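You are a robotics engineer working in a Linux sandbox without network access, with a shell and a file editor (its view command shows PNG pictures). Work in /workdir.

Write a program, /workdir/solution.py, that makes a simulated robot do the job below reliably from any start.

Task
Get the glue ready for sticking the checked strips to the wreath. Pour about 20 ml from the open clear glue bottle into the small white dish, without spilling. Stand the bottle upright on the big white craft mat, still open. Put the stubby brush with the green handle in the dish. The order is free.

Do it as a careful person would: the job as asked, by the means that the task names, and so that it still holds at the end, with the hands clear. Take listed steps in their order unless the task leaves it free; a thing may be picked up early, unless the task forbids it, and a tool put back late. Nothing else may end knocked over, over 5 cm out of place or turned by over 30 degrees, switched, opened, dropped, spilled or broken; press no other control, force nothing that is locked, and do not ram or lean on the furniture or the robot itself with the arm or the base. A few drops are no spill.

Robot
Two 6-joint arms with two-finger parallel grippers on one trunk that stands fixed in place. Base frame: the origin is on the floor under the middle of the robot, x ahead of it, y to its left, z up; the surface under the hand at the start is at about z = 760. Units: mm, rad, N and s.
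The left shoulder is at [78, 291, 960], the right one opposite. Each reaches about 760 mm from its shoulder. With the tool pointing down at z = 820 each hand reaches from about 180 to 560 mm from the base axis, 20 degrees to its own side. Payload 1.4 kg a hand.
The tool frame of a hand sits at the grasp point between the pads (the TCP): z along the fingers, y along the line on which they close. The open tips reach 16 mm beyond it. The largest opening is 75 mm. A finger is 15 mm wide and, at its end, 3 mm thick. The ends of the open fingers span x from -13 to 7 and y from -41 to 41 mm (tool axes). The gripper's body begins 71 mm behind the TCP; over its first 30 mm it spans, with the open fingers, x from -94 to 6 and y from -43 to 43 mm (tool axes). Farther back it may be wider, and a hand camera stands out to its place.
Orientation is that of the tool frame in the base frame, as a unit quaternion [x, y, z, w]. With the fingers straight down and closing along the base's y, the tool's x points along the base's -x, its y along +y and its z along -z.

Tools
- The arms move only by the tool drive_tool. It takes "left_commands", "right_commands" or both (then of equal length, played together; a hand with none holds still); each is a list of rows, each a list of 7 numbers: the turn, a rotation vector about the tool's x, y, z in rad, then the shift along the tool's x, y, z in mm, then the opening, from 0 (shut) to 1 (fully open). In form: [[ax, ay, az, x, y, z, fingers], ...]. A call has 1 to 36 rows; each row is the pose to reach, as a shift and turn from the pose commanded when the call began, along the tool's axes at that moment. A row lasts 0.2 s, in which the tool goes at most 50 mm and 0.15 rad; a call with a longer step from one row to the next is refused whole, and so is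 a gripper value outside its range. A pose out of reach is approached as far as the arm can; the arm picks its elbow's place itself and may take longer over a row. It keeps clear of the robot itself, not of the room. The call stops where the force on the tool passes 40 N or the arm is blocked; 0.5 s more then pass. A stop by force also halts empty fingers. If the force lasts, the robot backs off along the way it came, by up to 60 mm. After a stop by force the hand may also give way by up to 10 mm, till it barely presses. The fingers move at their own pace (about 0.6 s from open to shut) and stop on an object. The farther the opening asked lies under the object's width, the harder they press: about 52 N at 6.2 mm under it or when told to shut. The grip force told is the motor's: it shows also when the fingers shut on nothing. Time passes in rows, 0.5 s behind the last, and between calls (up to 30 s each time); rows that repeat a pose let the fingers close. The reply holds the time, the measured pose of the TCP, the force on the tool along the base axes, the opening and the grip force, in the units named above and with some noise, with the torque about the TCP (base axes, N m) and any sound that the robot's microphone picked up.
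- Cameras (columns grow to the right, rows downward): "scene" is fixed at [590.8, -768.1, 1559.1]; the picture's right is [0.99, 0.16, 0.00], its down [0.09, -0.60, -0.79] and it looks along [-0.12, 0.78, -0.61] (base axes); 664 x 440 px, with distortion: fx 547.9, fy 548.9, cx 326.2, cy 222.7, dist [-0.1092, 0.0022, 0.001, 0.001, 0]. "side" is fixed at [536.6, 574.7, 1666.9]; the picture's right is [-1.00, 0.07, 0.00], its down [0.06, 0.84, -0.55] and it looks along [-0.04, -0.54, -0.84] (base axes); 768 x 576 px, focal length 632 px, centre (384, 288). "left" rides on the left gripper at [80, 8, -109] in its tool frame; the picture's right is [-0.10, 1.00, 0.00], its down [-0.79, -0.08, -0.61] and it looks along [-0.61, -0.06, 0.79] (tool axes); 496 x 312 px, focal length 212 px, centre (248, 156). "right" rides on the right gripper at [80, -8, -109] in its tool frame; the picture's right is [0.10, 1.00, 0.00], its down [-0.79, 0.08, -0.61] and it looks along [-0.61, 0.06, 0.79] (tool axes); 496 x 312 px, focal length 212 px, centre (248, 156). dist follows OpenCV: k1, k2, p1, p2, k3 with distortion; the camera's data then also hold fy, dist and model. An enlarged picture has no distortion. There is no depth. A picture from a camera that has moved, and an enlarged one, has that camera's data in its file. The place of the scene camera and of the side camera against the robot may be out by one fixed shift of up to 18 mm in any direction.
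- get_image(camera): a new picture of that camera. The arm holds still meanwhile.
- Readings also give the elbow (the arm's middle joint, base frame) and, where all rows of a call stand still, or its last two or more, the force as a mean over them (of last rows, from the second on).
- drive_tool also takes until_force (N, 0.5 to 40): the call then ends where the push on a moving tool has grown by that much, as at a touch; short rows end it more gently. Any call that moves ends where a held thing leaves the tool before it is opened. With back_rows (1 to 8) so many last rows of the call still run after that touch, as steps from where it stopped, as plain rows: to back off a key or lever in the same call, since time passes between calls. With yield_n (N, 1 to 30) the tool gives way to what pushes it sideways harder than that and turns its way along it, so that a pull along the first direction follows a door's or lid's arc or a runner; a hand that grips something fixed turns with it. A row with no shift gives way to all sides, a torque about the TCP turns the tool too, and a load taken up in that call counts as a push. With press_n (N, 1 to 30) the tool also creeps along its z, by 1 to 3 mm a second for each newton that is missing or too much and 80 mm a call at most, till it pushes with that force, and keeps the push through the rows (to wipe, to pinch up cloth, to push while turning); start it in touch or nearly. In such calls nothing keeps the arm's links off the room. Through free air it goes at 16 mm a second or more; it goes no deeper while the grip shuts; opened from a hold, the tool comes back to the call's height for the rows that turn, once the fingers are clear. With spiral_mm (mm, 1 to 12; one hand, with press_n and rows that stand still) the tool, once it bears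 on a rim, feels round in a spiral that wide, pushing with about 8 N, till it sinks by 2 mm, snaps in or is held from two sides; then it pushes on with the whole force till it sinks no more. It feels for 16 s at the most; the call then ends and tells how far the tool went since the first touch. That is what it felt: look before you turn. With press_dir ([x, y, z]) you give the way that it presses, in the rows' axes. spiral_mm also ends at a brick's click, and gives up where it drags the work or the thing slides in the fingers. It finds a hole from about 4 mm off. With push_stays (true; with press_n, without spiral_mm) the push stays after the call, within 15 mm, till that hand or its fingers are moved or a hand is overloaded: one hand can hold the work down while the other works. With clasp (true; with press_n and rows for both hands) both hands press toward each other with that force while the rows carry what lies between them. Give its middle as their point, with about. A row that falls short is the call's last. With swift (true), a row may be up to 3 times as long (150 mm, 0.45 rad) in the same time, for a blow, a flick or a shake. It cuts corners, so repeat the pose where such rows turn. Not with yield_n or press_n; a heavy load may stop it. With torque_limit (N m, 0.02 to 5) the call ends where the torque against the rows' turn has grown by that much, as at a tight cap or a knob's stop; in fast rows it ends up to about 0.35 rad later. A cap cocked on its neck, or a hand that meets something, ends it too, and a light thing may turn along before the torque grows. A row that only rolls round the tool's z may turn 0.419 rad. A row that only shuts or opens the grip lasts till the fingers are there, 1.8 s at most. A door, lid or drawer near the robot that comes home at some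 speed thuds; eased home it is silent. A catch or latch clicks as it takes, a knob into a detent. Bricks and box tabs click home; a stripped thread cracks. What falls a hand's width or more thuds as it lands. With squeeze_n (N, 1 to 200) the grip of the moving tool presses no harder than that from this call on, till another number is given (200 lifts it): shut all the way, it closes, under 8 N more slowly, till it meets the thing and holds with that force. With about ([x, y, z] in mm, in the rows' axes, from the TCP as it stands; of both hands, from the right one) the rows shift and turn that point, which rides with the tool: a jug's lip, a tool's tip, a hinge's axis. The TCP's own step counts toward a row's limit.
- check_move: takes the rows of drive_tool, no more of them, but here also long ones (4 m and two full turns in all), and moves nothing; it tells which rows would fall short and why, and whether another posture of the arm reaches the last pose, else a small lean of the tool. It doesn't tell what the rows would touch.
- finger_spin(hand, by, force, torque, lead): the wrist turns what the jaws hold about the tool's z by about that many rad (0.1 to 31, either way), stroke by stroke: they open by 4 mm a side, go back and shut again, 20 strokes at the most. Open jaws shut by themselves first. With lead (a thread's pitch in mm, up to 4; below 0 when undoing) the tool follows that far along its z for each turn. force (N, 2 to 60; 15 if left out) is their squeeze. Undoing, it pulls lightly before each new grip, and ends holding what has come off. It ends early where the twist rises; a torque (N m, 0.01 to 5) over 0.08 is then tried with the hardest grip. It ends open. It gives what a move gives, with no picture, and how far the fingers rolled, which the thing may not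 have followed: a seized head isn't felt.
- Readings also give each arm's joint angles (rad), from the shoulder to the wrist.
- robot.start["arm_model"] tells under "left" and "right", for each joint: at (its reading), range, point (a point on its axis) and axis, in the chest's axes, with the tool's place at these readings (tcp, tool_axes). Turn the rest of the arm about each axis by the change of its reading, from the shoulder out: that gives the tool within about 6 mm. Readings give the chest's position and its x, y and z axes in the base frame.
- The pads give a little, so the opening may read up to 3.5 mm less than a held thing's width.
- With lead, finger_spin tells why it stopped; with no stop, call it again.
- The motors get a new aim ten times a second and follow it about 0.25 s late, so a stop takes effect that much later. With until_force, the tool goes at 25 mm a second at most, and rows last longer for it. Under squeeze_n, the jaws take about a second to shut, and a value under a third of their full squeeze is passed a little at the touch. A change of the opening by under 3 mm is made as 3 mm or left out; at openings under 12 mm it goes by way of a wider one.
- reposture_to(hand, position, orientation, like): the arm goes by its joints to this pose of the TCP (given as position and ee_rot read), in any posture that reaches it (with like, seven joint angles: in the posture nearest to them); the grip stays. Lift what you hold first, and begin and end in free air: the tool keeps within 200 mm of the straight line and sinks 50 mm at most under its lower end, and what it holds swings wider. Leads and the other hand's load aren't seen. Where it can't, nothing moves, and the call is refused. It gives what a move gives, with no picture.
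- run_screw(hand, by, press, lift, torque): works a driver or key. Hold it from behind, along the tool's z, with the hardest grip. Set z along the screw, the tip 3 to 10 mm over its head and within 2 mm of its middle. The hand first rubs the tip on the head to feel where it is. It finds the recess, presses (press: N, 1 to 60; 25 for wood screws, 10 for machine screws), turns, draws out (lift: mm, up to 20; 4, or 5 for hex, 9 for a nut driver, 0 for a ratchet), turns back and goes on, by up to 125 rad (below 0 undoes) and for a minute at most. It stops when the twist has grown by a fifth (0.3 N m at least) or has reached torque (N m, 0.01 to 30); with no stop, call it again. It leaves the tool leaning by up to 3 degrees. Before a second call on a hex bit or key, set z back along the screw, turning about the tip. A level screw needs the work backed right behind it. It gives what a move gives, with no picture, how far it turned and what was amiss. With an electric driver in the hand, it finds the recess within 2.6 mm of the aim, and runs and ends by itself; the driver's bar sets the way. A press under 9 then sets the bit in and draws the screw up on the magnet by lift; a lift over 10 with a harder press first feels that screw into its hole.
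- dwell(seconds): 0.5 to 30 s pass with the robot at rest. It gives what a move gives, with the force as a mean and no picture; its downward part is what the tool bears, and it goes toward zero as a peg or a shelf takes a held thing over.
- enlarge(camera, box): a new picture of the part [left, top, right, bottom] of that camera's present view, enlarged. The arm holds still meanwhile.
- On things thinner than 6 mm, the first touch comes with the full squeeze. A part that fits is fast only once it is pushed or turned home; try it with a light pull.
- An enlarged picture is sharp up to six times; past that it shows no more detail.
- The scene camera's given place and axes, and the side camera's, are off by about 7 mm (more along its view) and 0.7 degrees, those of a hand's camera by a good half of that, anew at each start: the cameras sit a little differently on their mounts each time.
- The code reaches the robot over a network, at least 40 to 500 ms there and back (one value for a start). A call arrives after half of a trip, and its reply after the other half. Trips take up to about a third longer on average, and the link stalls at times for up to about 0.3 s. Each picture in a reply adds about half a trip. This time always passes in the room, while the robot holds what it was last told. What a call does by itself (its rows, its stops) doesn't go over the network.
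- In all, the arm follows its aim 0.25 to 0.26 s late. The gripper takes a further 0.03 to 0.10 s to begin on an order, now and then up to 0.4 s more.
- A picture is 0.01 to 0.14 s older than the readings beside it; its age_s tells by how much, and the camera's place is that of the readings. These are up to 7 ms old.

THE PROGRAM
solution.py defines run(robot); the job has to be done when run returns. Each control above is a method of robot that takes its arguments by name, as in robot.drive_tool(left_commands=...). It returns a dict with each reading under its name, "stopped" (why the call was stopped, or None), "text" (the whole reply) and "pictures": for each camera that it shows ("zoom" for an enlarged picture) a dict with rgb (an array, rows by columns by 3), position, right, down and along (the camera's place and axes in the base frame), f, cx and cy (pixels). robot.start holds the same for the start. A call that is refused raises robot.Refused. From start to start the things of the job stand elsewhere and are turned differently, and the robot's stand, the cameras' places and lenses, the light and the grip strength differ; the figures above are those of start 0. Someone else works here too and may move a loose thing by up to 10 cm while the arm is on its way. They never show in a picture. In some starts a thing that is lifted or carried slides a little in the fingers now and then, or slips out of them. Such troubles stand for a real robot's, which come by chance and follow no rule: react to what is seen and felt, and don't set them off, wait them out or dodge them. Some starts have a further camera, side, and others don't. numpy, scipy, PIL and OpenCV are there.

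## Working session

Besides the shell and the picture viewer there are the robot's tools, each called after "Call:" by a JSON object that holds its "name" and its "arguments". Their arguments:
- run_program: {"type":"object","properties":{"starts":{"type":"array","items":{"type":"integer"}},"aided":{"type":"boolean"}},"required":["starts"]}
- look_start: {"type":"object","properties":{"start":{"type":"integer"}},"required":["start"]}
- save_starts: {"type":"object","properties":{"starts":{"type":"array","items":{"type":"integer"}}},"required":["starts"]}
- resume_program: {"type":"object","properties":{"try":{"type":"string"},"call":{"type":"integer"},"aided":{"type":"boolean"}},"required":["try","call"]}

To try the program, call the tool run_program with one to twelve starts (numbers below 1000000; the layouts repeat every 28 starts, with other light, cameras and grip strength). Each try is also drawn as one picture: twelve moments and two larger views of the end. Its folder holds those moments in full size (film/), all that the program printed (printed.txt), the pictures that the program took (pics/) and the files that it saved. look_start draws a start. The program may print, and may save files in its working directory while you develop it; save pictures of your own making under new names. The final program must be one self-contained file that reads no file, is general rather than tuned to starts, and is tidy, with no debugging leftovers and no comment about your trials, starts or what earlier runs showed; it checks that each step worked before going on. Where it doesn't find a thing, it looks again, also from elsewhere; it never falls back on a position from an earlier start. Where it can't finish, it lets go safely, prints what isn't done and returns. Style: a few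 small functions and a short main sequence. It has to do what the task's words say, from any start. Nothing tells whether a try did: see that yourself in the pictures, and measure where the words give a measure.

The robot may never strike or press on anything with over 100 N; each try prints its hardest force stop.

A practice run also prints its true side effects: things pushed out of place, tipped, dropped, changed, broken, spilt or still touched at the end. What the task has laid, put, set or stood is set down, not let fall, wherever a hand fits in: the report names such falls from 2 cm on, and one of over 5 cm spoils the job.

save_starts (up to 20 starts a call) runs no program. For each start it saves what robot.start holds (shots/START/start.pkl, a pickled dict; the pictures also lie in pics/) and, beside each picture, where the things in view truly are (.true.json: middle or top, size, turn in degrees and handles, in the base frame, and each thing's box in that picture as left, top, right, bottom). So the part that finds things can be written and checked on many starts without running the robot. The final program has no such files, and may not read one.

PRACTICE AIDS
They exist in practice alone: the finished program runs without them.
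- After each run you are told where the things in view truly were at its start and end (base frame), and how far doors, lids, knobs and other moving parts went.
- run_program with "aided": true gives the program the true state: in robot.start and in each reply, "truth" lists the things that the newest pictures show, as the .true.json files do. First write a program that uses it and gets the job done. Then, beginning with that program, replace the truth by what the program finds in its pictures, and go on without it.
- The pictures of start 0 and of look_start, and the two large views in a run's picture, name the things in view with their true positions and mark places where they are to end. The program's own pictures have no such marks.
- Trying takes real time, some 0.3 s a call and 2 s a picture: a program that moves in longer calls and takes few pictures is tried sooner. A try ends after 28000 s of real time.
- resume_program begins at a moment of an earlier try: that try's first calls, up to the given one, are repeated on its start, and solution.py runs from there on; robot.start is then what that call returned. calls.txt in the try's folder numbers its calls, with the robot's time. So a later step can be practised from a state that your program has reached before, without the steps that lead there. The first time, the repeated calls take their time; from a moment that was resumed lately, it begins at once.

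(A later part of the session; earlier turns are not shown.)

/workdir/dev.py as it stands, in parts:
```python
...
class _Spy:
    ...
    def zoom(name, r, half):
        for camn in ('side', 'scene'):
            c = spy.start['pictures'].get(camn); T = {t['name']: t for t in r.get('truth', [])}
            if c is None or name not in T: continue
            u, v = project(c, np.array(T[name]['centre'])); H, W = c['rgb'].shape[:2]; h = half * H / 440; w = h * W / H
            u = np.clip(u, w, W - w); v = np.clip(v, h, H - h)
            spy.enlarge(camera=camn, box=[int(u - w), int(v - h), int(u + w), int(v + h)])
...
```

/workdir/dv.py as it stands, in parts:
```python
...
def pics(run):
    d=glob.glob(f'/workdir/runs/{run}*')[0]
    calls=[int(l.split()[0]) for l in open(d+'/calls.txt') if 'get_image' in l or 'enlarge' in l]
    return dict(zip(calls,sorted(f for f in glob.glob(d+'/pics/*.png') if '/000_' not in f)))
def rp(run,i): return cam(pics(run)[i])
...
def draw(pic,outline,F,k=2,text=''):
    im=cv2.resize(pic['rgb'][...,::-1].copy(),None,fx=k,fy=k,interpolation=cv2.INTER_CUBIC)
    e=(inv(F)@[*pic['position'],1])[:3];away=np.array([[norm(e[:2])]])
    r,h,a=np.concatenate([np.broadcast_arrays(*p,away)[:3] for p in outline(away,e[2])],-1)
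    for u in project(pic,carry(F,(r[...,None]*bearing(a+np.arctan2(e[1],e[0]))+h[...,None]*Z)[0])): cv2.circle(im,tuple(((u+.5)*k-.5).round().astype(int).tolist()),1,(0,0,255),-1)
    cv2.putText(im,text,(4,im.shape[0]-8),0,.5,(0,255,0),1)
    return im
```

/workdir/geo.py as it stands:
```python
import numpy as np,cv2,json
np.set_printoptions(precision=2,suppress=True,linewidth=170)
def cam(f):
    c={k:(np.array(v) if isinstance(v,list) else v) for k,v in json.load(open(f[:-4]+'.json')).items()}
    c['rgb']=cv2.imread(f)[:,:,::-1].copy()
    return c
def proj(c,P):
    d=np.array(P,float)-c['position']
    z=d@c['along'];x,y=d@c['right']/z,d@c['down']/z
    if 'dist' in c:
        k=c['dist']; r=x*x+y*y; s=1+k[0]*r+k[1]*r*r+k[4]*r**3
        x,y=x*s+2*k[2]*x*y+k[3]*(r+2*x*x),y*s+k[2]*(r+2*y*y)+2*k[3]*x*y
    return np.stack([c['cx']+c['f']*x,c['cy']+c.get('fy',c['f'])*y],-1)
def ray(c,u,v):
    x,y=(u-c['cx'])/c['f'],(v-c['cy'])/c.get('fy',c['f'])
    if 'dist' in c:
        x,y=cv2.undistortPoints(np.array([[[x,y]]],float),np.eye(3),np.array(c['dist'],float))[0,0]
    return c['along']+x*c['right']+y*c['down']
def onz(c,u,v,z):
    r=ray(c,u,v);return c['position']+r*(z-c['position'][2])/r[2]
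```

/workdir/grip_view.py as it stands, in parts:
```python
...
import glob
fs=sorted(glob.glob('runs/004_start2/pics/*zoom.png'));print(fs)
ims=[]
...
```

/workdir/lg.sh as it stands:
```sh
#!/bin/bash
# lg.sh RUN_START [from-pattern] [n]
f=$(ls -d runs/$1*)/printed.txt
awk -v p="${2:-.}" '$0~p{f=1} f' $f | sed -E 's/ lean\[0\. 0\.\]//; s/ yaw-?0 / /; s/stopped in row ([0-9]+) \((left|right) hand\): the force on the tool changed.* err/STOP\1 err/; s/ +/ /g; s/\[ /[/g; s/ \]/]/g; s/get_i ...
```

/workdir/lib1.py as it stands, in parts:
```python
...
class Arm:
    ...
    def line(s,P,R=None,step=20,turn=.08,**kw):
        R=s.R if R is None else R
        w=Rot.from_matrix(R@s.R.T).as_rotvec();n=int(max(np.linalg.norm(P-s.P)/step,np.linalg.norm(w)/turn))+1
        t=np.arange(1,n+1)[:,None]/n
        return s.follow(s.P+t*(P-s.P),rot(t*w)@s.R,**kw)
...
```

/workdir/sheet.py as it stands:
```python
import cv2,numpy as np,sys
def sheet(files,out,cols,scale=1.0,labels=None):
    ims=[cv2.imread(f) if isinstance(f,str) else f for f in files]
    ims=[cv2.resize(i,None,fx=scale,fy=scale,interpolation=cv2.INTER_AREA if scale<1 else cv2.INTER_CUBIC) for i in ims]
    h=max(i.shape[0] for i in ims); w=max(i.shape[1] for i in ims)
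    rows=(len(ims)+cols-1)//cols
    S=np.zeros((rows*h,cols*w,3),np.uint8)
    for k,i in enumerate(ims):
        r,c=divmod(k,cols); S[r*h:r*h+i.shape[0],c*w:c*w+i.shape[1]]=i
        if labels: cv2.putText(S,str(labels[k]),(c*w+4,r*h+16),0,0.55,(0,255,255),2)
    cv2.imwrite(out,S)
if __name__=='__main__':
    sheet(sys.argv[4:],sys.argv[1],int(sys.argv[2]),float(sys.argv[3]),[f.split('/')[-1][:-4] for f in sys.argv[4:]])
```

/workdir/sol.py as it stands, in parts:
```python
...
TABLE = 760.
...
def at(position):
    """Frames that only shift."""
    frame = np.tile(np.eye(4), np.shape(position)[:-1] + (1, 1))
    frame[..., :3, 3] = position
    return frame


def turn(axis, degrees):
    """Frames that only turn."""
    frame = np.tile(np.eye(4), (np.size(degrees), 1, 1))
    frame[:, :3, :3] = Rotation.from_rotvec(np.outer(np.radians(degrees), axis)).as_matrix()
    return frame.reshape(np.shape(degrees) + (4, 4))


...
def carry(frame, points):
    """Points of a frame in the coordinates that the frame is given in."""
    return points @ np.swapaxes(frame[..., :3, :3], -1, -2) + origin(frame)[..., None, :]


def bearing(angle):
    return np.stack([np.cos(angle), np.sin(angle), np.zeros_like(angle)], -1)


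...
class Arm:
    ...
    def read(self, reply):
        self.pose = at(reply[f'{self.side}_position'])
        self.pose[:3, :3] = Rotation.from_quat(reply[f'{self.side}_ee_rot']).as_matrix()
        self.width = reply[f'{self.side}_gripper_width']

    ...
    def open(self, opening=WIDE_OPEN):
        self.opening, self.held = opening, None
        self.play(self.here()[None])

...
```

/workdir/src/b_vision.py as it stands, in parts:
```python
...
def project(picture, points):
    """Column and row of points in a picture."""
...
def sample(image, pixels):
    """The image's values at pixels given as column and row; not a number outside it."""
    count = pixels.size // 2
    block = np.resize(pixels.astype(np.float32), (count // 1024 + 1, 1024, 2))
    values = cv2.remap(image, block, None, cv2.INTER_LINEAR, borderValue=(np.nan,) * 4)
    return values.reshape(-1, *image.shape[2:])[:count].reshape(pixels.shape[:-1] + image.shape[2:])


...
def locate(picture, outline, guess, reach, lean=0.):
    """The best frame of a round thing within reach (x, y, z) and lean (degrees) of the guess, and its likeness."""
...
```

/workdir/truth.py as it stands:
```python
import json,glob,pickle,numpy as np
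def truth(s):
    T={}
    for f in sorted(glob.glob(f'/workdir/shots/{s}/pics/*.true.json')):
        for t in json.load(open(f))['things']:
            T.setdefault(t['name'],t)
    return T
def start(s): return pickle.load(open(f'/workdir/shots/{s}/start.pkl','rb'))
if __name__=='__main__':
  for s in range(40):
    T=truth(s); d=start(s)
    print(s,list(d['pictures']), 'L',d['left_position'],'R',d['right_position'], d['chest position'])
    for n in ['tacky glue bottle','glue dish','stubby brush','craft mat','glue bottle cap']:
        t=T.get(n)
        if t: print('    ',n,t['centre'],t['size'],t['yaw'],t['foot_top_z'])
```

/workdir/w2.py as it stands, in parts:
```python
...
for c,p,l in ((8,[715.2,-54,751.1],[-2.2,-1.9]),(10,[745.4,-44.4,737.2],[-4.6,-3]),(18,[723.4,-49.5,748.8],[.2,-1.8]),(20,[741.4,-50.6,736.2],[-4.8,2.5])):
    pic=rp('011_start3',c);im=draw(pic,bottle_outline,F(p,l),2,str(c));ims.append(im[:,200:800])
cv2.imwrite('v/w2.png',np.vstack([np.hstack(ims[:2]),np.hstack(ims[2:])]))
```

View /workdir/v/w2.png

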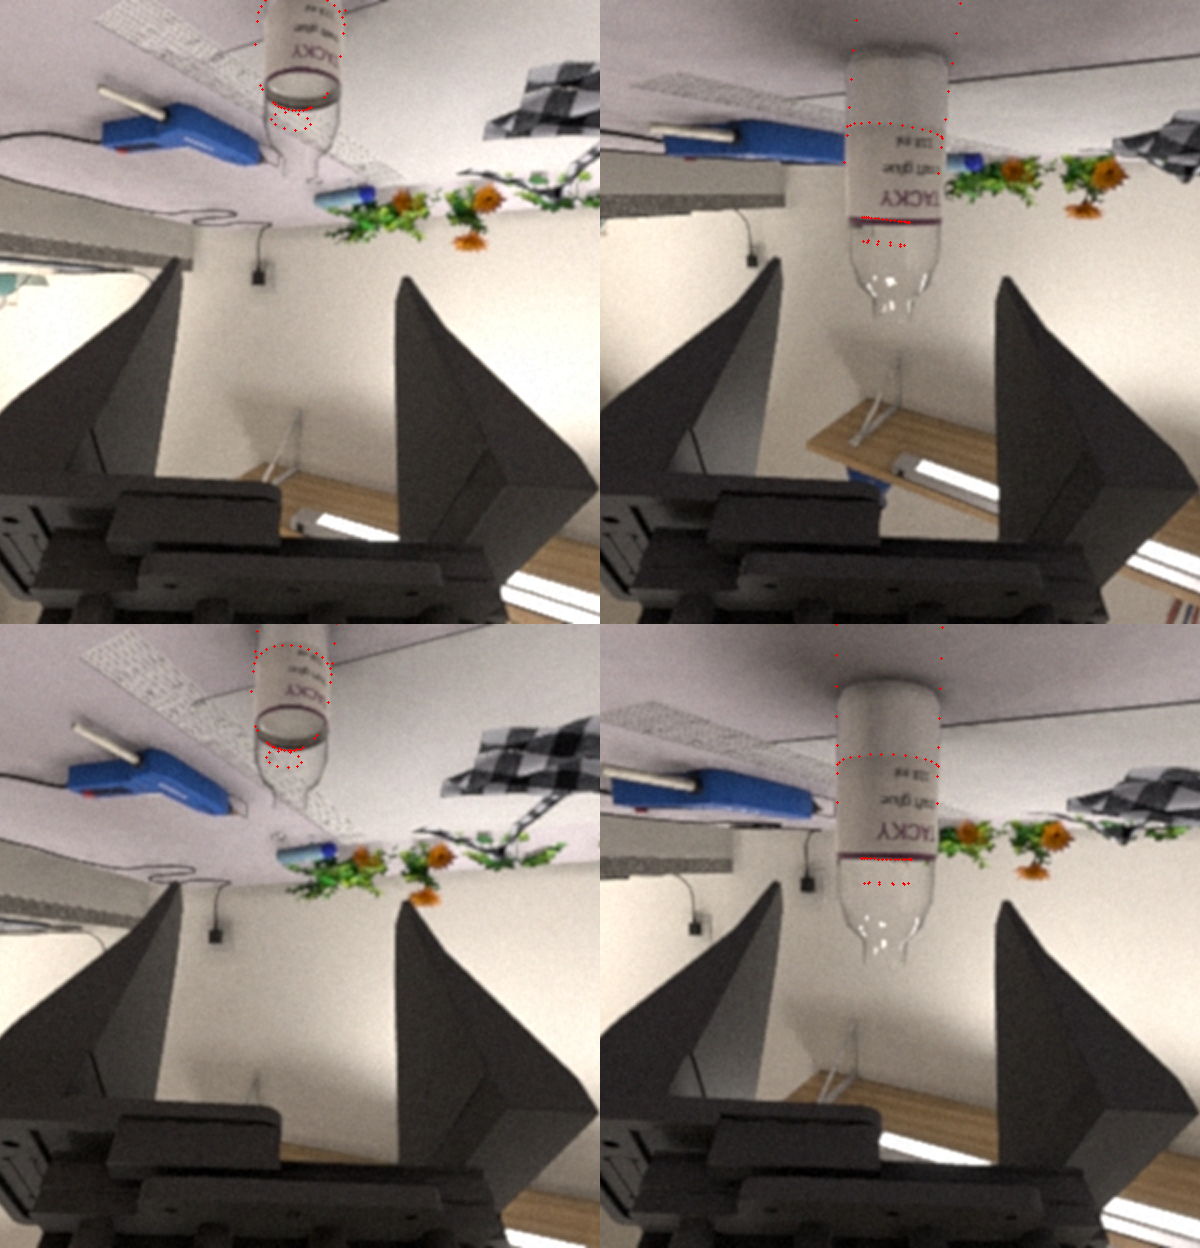

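```bash
cd /workdir && cat > w3.py <<'EOF'
from dv import *
ims=[]
for run in sys.argv[1:]:
    fs=sorted(glob.glob(glob.glob(f'runs/{run}*')[0]+'/pics/*zoom.png'));n=len(fs)//3
    row=[]
    for f in fs:
        im=cv2.imread(f);h,w=im.shape[:2];im=im[:,(w-h)//2:(w+h)//2];im=cv2.resize(im,(300,300),interpolation=cv2.INTER_AREA);cv2.putText(im,run[4:]+' '+f.split('/')[-1][:3],(4,16),0,.5,(0,0,255),1);row.append(im)
    row+=[np.zeros_like(row[0])]*(6-len(row));ims.append(np.hstack(row))
cv2.imwrite('v/w3.png',np.vstack(ims))
EOF
python3 w3.py 010 011_start9 011_start18 011_start4; ./lg.sh 011_start9 'tip .*76.0' 60 | grep -E "tip|gauge|locate|measure|32r" | cut -c1-130
```

```text
 > tip [90. -40. 0.] 76.0 x16
 23 t58 l 32r [224.6 120. 853.7] F [2. -0.7 -1.3] w 44.1 err [-0.6 -1.4 -0.6] 1.0deg
 > locate dish 1.29 [214.1 166.4 763.] lean[2.5 1.6] rel[-2.3 2.5 0.8]
 > locate neck 0.59 [217.9 63.6 818.4] lean[-0.2 52.] yaw153 rel[-3.8 0.7 -0.]
 > gauge -0.16 0.0
 > measure_glue 0.7 ml
 > tip [90. -40. 0.] 78.4 x16
 25 t66 l 32r [224.4 125. 855.] F [-1.3 -0.4 -0.8] w 43.5 err [0.2 0.3 -0.] 1.3deg
 > locate dish 1.22 [213.2 167.8 764.1] lean[2.4 0.1] rel[-2.1 0.6 1.1]
 > locate neck 0.62 [214.4 72. 812.7] lean[0.1 51.9] yaw153 rel[3.9 -1.7 0.]
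 > gauge 0.11 0.0
 > measure_glue 3.8 ml
 > tip [90. -40. 0.] 80.1 x16
 27 t73 l 32r [224.6 123.1 860.7] F [1.1 -1.1 -0.1] w 43.5 err [0.1 -0.7 0.9] 1.1deg
 > locate dish 1.27 [213.5 167.9 764.] lean[1.1 1.7] rel[-1. 0. 0.]
 > locate neck 0.57 [214.9 69.8 818.8] lean[-0.2 52.] yaw153 rel[-0.3 0.2 -0.]
 > gauge 0.23 10.6
 > measure_glue 10.6 ml
 > tip [90. -40. 0.] 81.4 x16
 29 t81 l 32r [223.9 125.2 860.] F [1.6 -1.5 -0.9] w 43.5 err [-0.2 0.5 0.2] 0.9deg
 > locate dish 1.32 [213.2 167.9 764.1] lean[2.6 0.3] rel[-0.9 -0.8 0.1]
 > locate neck 0.61 [214. 71.8 818.3] lean[0.2 52.1] yaw153 rel[-0.4 0. -0.]
 > gauge 0.24 13.3
 > measure_glue 13.3 ml
 > tip [90. -40. 0.] 82.6 x16
 31 t88 l 32r [224.4 124.3 858.5] F [1.4 -1.1 -1.] w 43.5 err [-0.1 0.3 -1.4] 1.1deg
 > locate dish 1.32 [213.2 167.8 764.1] lean[1.7 1.1] rel[-1.3 -0.3 0.]
 > locate neck 0.55 [214.6 71.1 816.4] lean[-0.1 51.9] yaw153 rel[-0.1 0.1 0.]
 > gauge 0.25 17.3
 > measure_glue 17.3 ml
 > tip [90. -40. 0.] 82.9 x16
 33 t96 l 32r [224. 124. 860.6] F [1.6 -1.4 -1.2] w 43.5 err [-0.1 -0.3 0.7] 1.1deg
 > locate dish 1.30 [214.1 168.8 765.1] lean[-1. 2.5] rel[0. 0.4 1.]
 > locate neck 0.50 [213.7 70.8 818.6] lean[0.2 52.] yaw153 rel[0. 0.2 -0.]
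 > gauge 0.25 25.5
 > measure_glue 25.5 ml
 > locate bottle 0.98 [241.3 551.1 767.7] lean[2. -1.7] rel[-4. -6.2 25.9]Traceback (most recent call last):
  File "/workdir/w3.py", line 8, in <module>
    row+=[np.zeros_like(row[0])]*(6-len(row));ims.append(np.hstack(row))
                        ~~~^^^
IndexError: list index out of range
```

```bash
cd /workdir && python3 w3.py 011_start9 011_start18 011_start4 && cat > w4.py <<'EOF'
from dv import *
run=sys.argv[1];ims=[]
for c in map(int,sys.argv[2:]):
    p=rp(run,c);im=p['rgb'][...,::-1];im=cv2.resize(im[0:170,160:340],None,fx=2,fy=2,interpolation=cv2.INTER_CUBIC);cv2.putText(im,str(c),(4,16),0,.5,(0,0,255),1);ims.append(im)
cv2.imwrite('v/w4.png',np.hstack(ims))
EOF
python3 w4.py 011_start9 26 28 30 32 34; python3 -c "
import cv2,numpy as np
a=cv2.imread('v/w3.png');b=cv2.imread('v/w4.png');print(a.shape,b.shape);cv2.imwrite('v/w3.png',np.vstack([a,b[:,:a.shape[1]]]))"
```

```text
(900, 1800, 3) (340, 1800, 3)
```

View /workdir/v/w3.png

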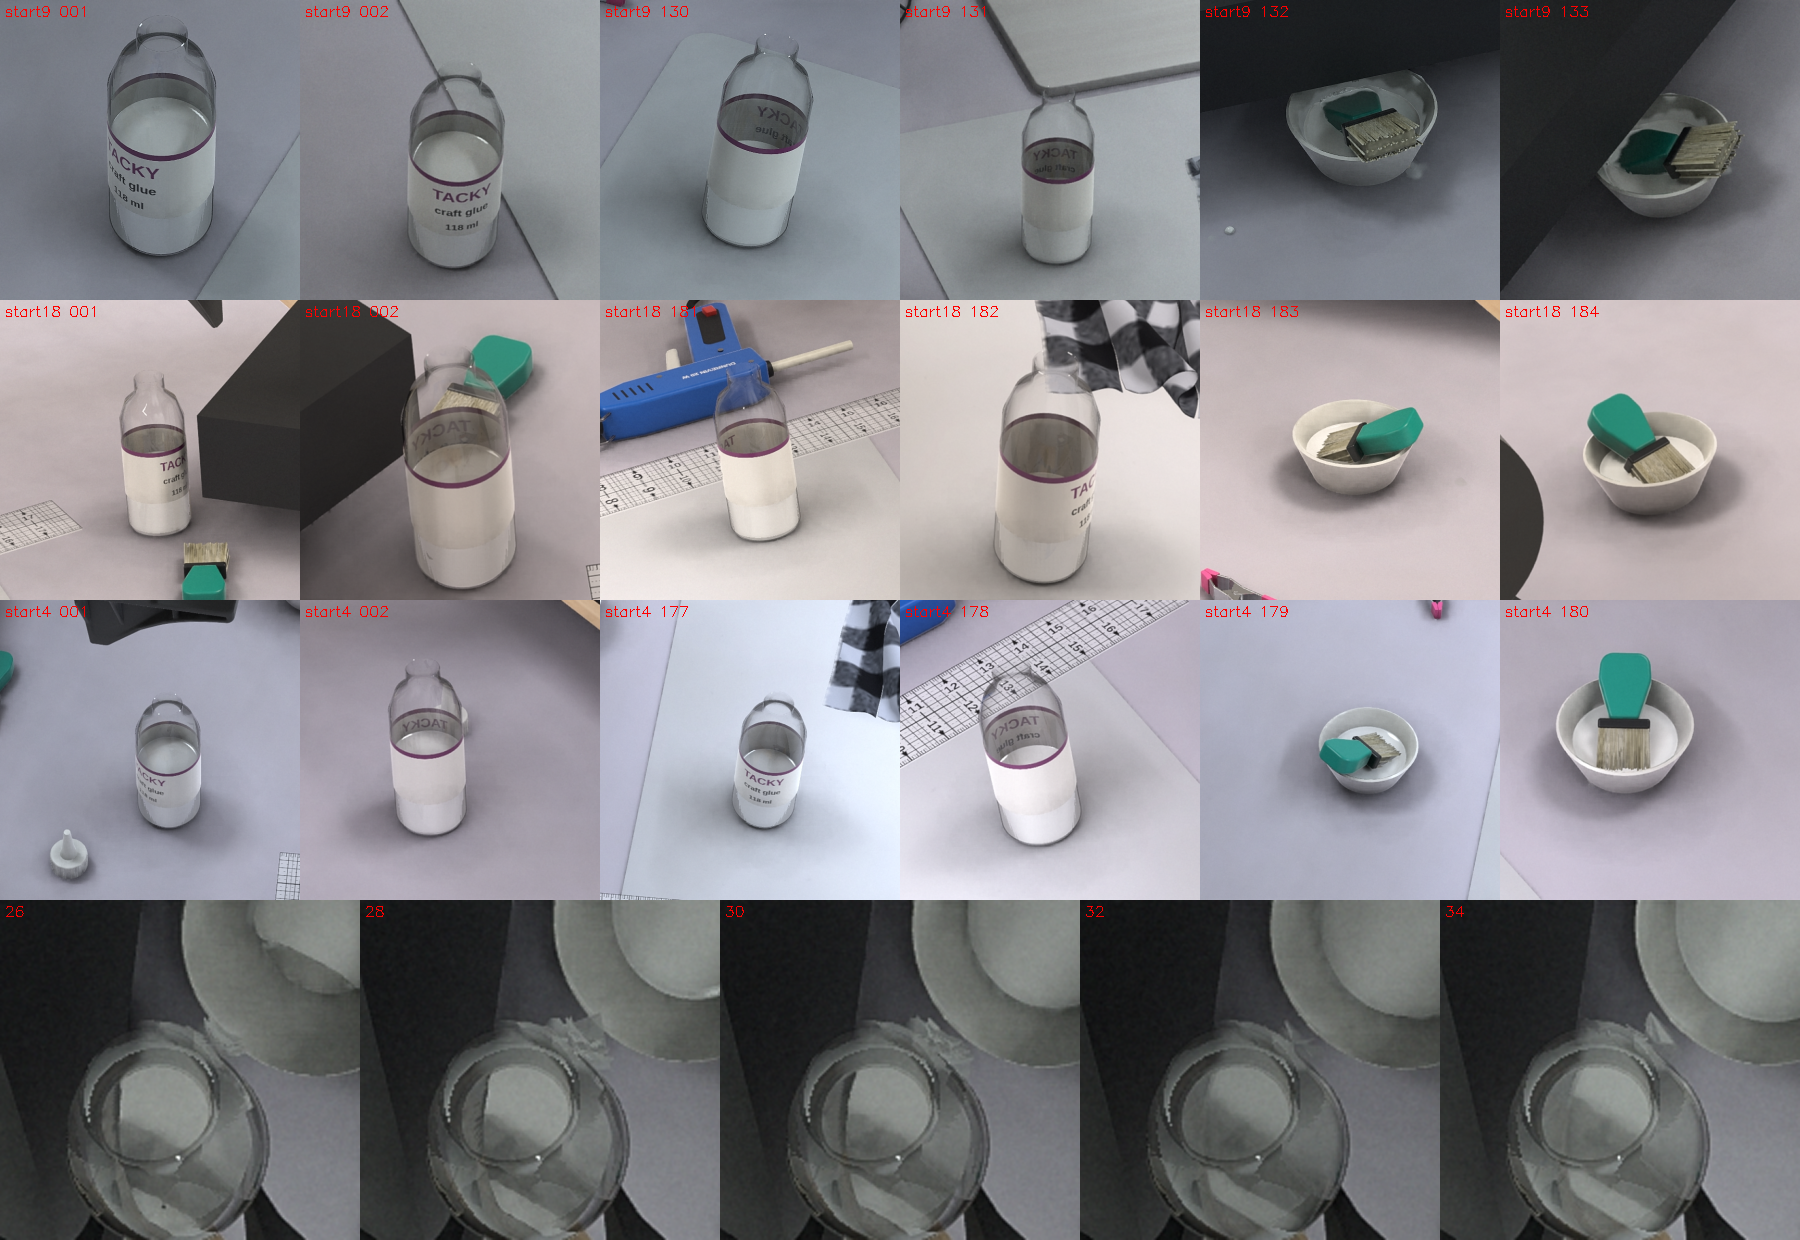

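```bash
cd /workdir && cat > w5.py <<'EOF'
from dv import *
import re
def level(pic,guess):
    F,sc=locate(pic,bottle_outline,guess,(40,40,0))
    e=(inv(F)@[*pic['position'],1])[:3];a=np.arctan2(e[1],e[0])
    hs=np.arange(0,75,.1)
    def unwrap(r,angs): return sample(pic['rgb'].astype(np.float32),project(pic,carry(F,(r*bearing(a+np.radians(angs))[None]+hs[:,None,None]*Z).reshape(-1,3)))).reshape(len(hs),-1,3)
    return sc,np.hstack([unwrap(21.3,np.arange(140,220,1.)),unwrap(22.6,np.arange(-20,20,1.))])[::-1]
ims=[]
for run in sys.argv[1:]:
    L=open(glob.glob(f'runs/{run}*')[0]+'/printed.txt').read()
    Z_=re.findall(r'(\d+) enlarge \w+ bottle\[([^]]*)\]',L)[:4]
    for c,p in Z_:
        p=np.array(p.split(),float);sc,im=level(rp(run,int(c)),at([p[0],p[1],TABLE]))
        im=np.clip(np.nan_to_num(im)*230/np.nanpercentile(im,95),0,255).astype(np.uint8)[...,::-1].copy()
        for h in range(10,75,5): cv2.line(im,(0,750-h*10),(8,750-h*10),(0,0,255));cv2.putText(im,str(h),(10,754-h*10),0,.4,(0,0,255),1)
        cv2.putText(im,f'{run[9:]}:{c} {sc:.2f}',(2,14),0,.45,(0,255,0),1);ims.append(im)
cv2.imwrite('v/w5.png',np.hstack(ims))
EOF
python3 w5.py 011_start4 011_start18 011_start9
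```

```text
(no output)
```

View /workdir/v/w5.png

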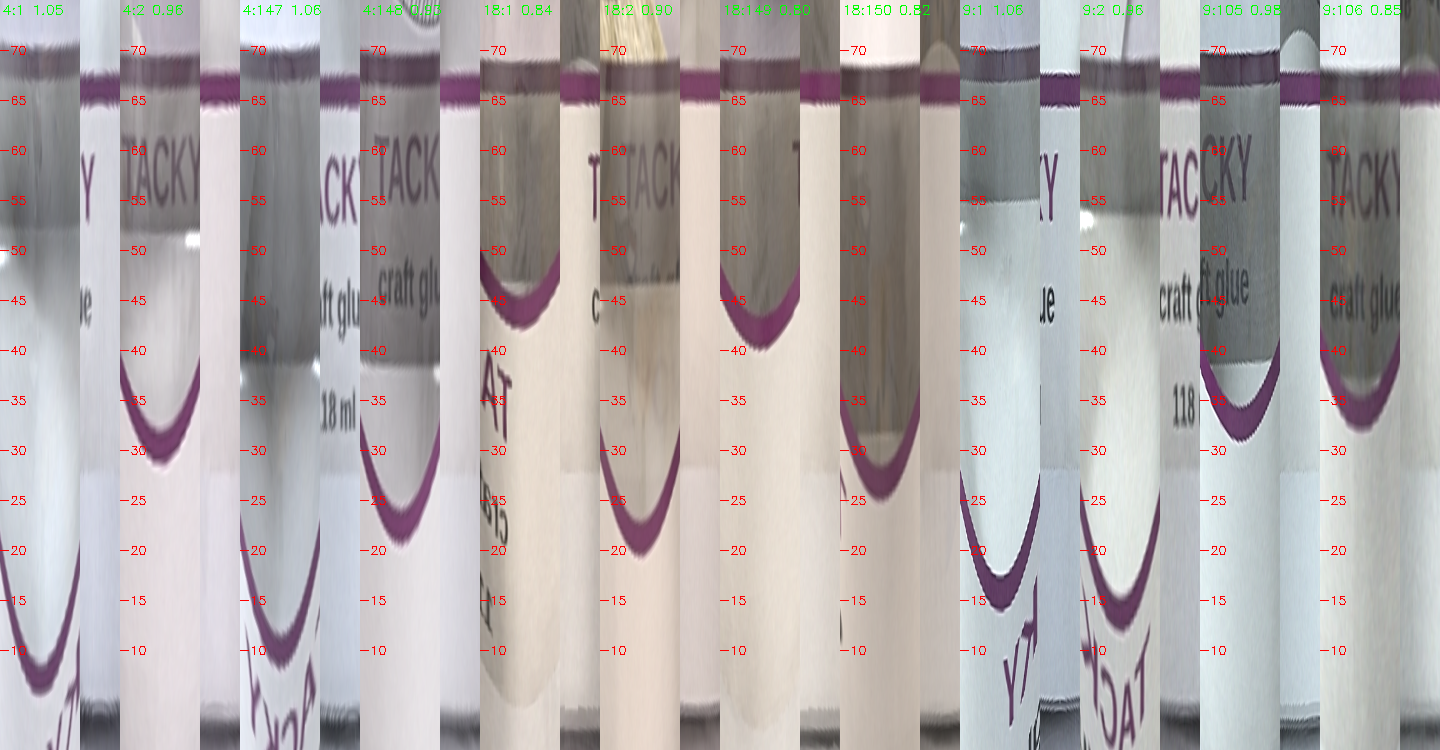

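```bash
cd /workdir && cat > w6.py <<'EOF'
from dv import *
def strip(run,calls,box):
    ims=[]
    for c in calls:
        p=rp(run,c);im=p['rgb'][...,::-1][box[1]:box[3],box[0]:box[2]].astype(np.float32);im=(255*(im/np.percentile(im,99))**.8).clip(0,255).astype(np.uint8)
        im=cv2.resize(im,None,fx=2,fy=2,interpolation=cv2.INTER_CUBIC)
        for y in range(0,im.shape[0],40): cv2.line(im,(0,y),(im.shape[1],y),(0,255,255),1)
        cv2.putText(im,str(c),(4,16),0,.5,(0,0,255),1);ims.append(im)
    return np.hstack(ims)
cv2.imwrite('v/w6.png',np.vstack([strip('011_start3',(34,36,39,42,48,51),(180,30,320,260)),strip('011_start9',(11,17,22,24,26,28),(160,50,300,230))]))
EOF
./lg.sh 011_start9 . 45 | grep -E "^ ?[0-9]+ |neck" | sed -E 's/ dish\[.*//' | cut -c1-110
```

```text
 1 enlarge side bottle[429. 190. 818.]/32/0
 2 enlarge scene bottle[429. 190. 818.]/32/0
 3 t3 r 7r [397.5 -297. 1010.9] F [2.9 -1.4 1.2] w 75.0 right hand out of reach, approached as far as the arm 
 4 t7 l 19r [-11.9 513. 977.9] F [-0.7 4.3 1.7] w 75.0 err [-0. 2.6 0.7] 0.6deg
 5 t12 r 19r [-12.3 -511.7 979.3] F [-0.6 -2.8 -0.3] w 75.0 err [-0.4 -1.3 2.1] 0.4deg
 6 scene bottle[429. 190. 818.]/32/0
 7 t23 l 18r [417.2 221.3 951.5] F [1.5 1.5 0.8] w 75.0 err [-3.4 -3.4 -2.1] 0.5deg
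 8 left bottle[429. 190. 818.]/32/0
 9 t26 l 7r [420.3 227.9 850.7] F [1.2 -0.1 2.4] w 75.0 err [4.8 1.4 3.9] 0.7deg
 10 left bottle[429. 190. 818.]/32/0
 11 t28 l 1r [416.3 230.6 842.3] F [1.6 0.1 2.6] w 75.0 err [0.7 -0.2 -0.] 0.7deg
 12 t30 l 7r [425.6 194.3 792.1] F [-0.6 0.8 1.9] w 75.0 err [0.1 0.4 2.4] 0.5deg
 13 t31 l 1r [425.6 194.4 788.9] F [0.1 0.6 1.8] w 75.0 err [0.1 0.5 -0.8] 0.6deg
 14 t33 l 1r [426.1 192.9 789.] F [1.2 0.7 1.9] w 44.4 squeeze_n=25 err [0.5 -1.5 0.1] 0.8deg
 15 left bottle[425. 188. 818.]/32/1
 > locate neck 0.64 [431.5 183.8 723.1] lean[-0.8 0.1] yaw-75 rel[9.8 2. -0.]
 16 t36 l 9r [417.9 194.2 839.3] F [-0.9 0.8 -4.4] w 44.1 err [-8.2 1.3 -14.7] 1.6deg
 17 t41 l 20r [313.2 124.3 879.] F [-2.6 1. -3.6] w 44.1 err [2.6 2.2 3.3] 1.2deg
 18 t46 l 19r [225.2 123.3 866.4] F [-1.4 0.5 -0.9] w 44.1 err [3.9 -3.1 5.6] 0.5deg
 19 left bottle[214. 135. 870.]/-131/44
 20 t48 l 2r [217.8 120.9 874.3] F [3. -2.3 -1.5] w 44.1 err [3.6 -0.7 -2.7] 0.5deg
 21 t50 l 9r [212.1 120.8 829.3] F [1.7 -0.2 0.2] w 44.1 err [-2.1 2.5 2.2] 1.4deg
 22 left bottle[201. 137. 829.]/-150/68
 > locate neck 0.57 [203.5 66. 790.6] lean[-0. 51.9] yaw153 rel[4.9 -2.7 -0.]
 23 t58 l 32r [224.6 120. 853.7] F [2. -0.7 -1.3] w 44.1 err [-0.6 -1.4 -0.6] 1.0deg
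 24 left bottle[213. 136. 853.]/-150/68
```

```bash
cd /workdir && sed -i 's/(11,17,22,24,26,28)/(15,19,22,24,26,28)/' w6.py && python3 w6.py && for r in 010 011_start9 011_start18 011_start4; do ./lg.sh $r . 40 | grep -E "locate (bottle|neck)|squeeze" | cut -c1-120; echo; done
```

```text
 > locate bottle 0.73 [386.2 -231.6 760.] rel[-63.8 -231.6 0.]
 > locate bottle 0.94 [409.6 -243.9 760.] rel[-40.4 -243.9 0.]
 > locate bottle 0.97 [392. -228.4 762.2] lean[2.3 -2.4] rel[-17.6 15.5 2.2]
 > locate bottle 0.90 [390.7 -229.7 772.4] lean[0.3 0.1] rel[-4. 1.5 10.3]
 13 t40 r 1r [391.6 -230.9 837.6] F [-0.8 -1.5 0.6] w 44.8 squeeze_n=25 err [0.1 -1. -0.5] 0.5deg
 > locate neck 0.92 [391.2 -227.1 771.6] lean[-0.3 -0.4] yaw-52 rel[-3.2 1.5 0.]

 > locate bottle 0.80 [430.5 187.8 760.] rel[-19.5 187.8 0.]
 > locate bottle 1.09 [426.1 190. 728.2] lean[-0.6 -0.3] rel[-4.4 2.2 -31.8]
 > locate bottle 1.06 [426.4 192.2 723.8] lean[-0.8 1.5] rel[1. 2.6 -4.4]
 14 t33 l 1r [426.1 192.9 789.] F [1.2 0.7 1.9] w 44.4 squeeze_n=25 err [0.5 -1.5 0.1] 0.8deg
 > locate neck 0.64 [431.5 183.8 723.1] lean[-0.8 0.1] yaw-75 rel[9.8 2. -0.]
 > locate neck 0.57 [203.5 66. 790.6] lean[-0. 51.9] yaw153 rel[4.9 -2.7 -0.]

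 > locate bottle 0.66 [146.5 -476.4 760.] rel[-303.5 -476.4 0.]
 > locate bottle 0.59 [142.9 -474.6 760.] rel[-307.1 -474.6 0.]
 > locate bottle 1.02 [155.5 -462.1 778.8] lean[-0.3 -2.2] rel[12.6 12.4 18.8]
 > locate bottle 1.07 [155.8 -463.5 772.2] lean[0.1 -0.3] rel[0.7 1.2 -6.5]
 16 t38 r 1r [147.7 -473.6 859.5] F [-0.3 0. 1.4] w 44.6 squeeze_n=25 err [0.5 0. 0.2] 0.1deg
 > locate neck 0.64 [150.9 -460.3 793.4] lean[0.2 0.4] yaw45 rel[12.1 7.3 0.]

 > locate bottle 0.68 [365.9 -235.8 760.] rel[-84.1 -235.8 0.]
 > locate bottle 0.93 [357.3 -232.2 760.7] lean[3.9 5.4] rel[-8.6 3.6 0.7]
 > locate bottle 1.06 [360.6 -223.2 769.4] lean[1.3 3.3] rel[-1.2 2.7 9.2]
 14 t38 r 1r [361.7 -220.9 833.] F [0.6 2.2 0.1] w 44.9 squeeze_n=25 err [0.4 -1.4 -0.9] 0.3deg
 > locate neck 0.85 [362.1 -219.4 767.] lean[0.1 0.] yaw-67 rel[-1.2 1.1 0.]
 > locate neck 0.86 [386.4 84.4 817.3] lean[20.6 -47.6] yaw-30 rel[0.5 -0.6 -0.]
```

```bash
cd /workdir && cat > w2.py <<'EOF'
from dv import *
ims=[]
def F(p,lean):
    f=at(p)@turn(Y,lean[0])@turn(X,-lean[1]);return f
for r,c,p,l in (('011_start9',8,[426.1,190,728.2],[-.6,-.3]),('011_start9',10,[426.4,192.2,723.8],[-.8,1.5]),('011_start9',15,[426.4,192.2,723.8],[-.8,1.5]),('011_start18',12,[155.8,-463.5,772.2],[.1,-.3])):
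    if r.endswith('18'): c=[k for k in pics(r) if 'right' in pics(r)[k]][2]
    pic=rp(r,c);im=draw(pic,bottle_outline,F(p,l),2,str(c));ims.append(im[:500,280:700])
a=np.hstack(ims);b=cv2.imread('v/w6.png');print(a.shape,b.shape)
cv2.imwrite('v/w2.png',np.vstack([a,b]))
EOF
python3 w2.py; ./lg.sh 011_start18 . 32 | sed -E 's/ dish\[.*//' | cut -c1-110 | tail -20
```

```text
(500, 1680, 3) (820, 1680, 3)
 > plan_bottle right pitch 58 camup True None
 7 t26 r 10r [120.1 -498.2 956.8] F [1.6 3.3 -1.6] w 75.0 err [1.6 0.7 0.7] 0.6deg
 8 right bottle[149. -473. 818.]/161/0
 > locate bottle 1.02 [155.5 -462.1 778.8] lean[-0.3 -2.2] rel[12.6 12.4 18.8]
 > offset [12.2 9.9 18.7]
 > hover bottle right 6 ease [1.4 42.5 2.1 38.4]
 9 t29 r 4r [127.5 -490.5 901.9] F [-2. -3.6 1.6] w 75.0 err [-3.3 -1.4 2.1] 0.5deg
 10 right bottle[149. -473. 818.]/161/0
 > locate bottle 1.07 [155.8 -463.5 772.2] lean[0.1 -0.3] rel[0.7 1.2 -6.5]
 > offset [13. 10.7 12.2]
 11 t30 r 1r [131.3 -488.3 893.9] F [-0.2 0.3 1.3] w 75.0 err [-0.2 -0.1 0.6] 0.5deg
 12 t32 r 7r [147.2 -474.2 860.2] F [-1.5 0.2 2.4] w 75.0 right hand out of reach, approached as far as the ar
 13 t33 r 3r [147.2 -473.6 859.4] F [-0.6 0.5 1.4] w 75.0 right hand out of reach, approached as far as the ar
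 14 t34 r 3r [147.2 -473.6 859.4] F [-0.1 0.2 1.1] w 75.0 right hand out of reach, approached as far as the ar
 15 t35 r 3r [147.2 -473.6 859.3] F [-0.8 0.7 1.7] w 75.0 right hand out of reach, approached as far as the ar
 16 t38 r 1r [147.7 -473.6 859.5] F [-0.3 0. 1.4] w 44.6 squeeze_n=25 err [0.5 0. 0.2] 0.1deg
 17 right bottle[148. -472. 818.]/161/1
 > locate neck 0.64 [150.9 -460.3 793.4] lean[0.2 0.4] yaw45 rel[12.1 7.3 0.]
 18 t41 r 9r [147.9 -473.3 916.8] F [1. -1.1 -4.4] w 44.6 err [0.2 0.3 -7.7] 0.5deg
 19 t46 r 19r [249.3 -465.3 924.5] F [-0.2 -1.5 -2.1] w 44.6 err [-1.2 3.4 3.7] 1.6deg
```

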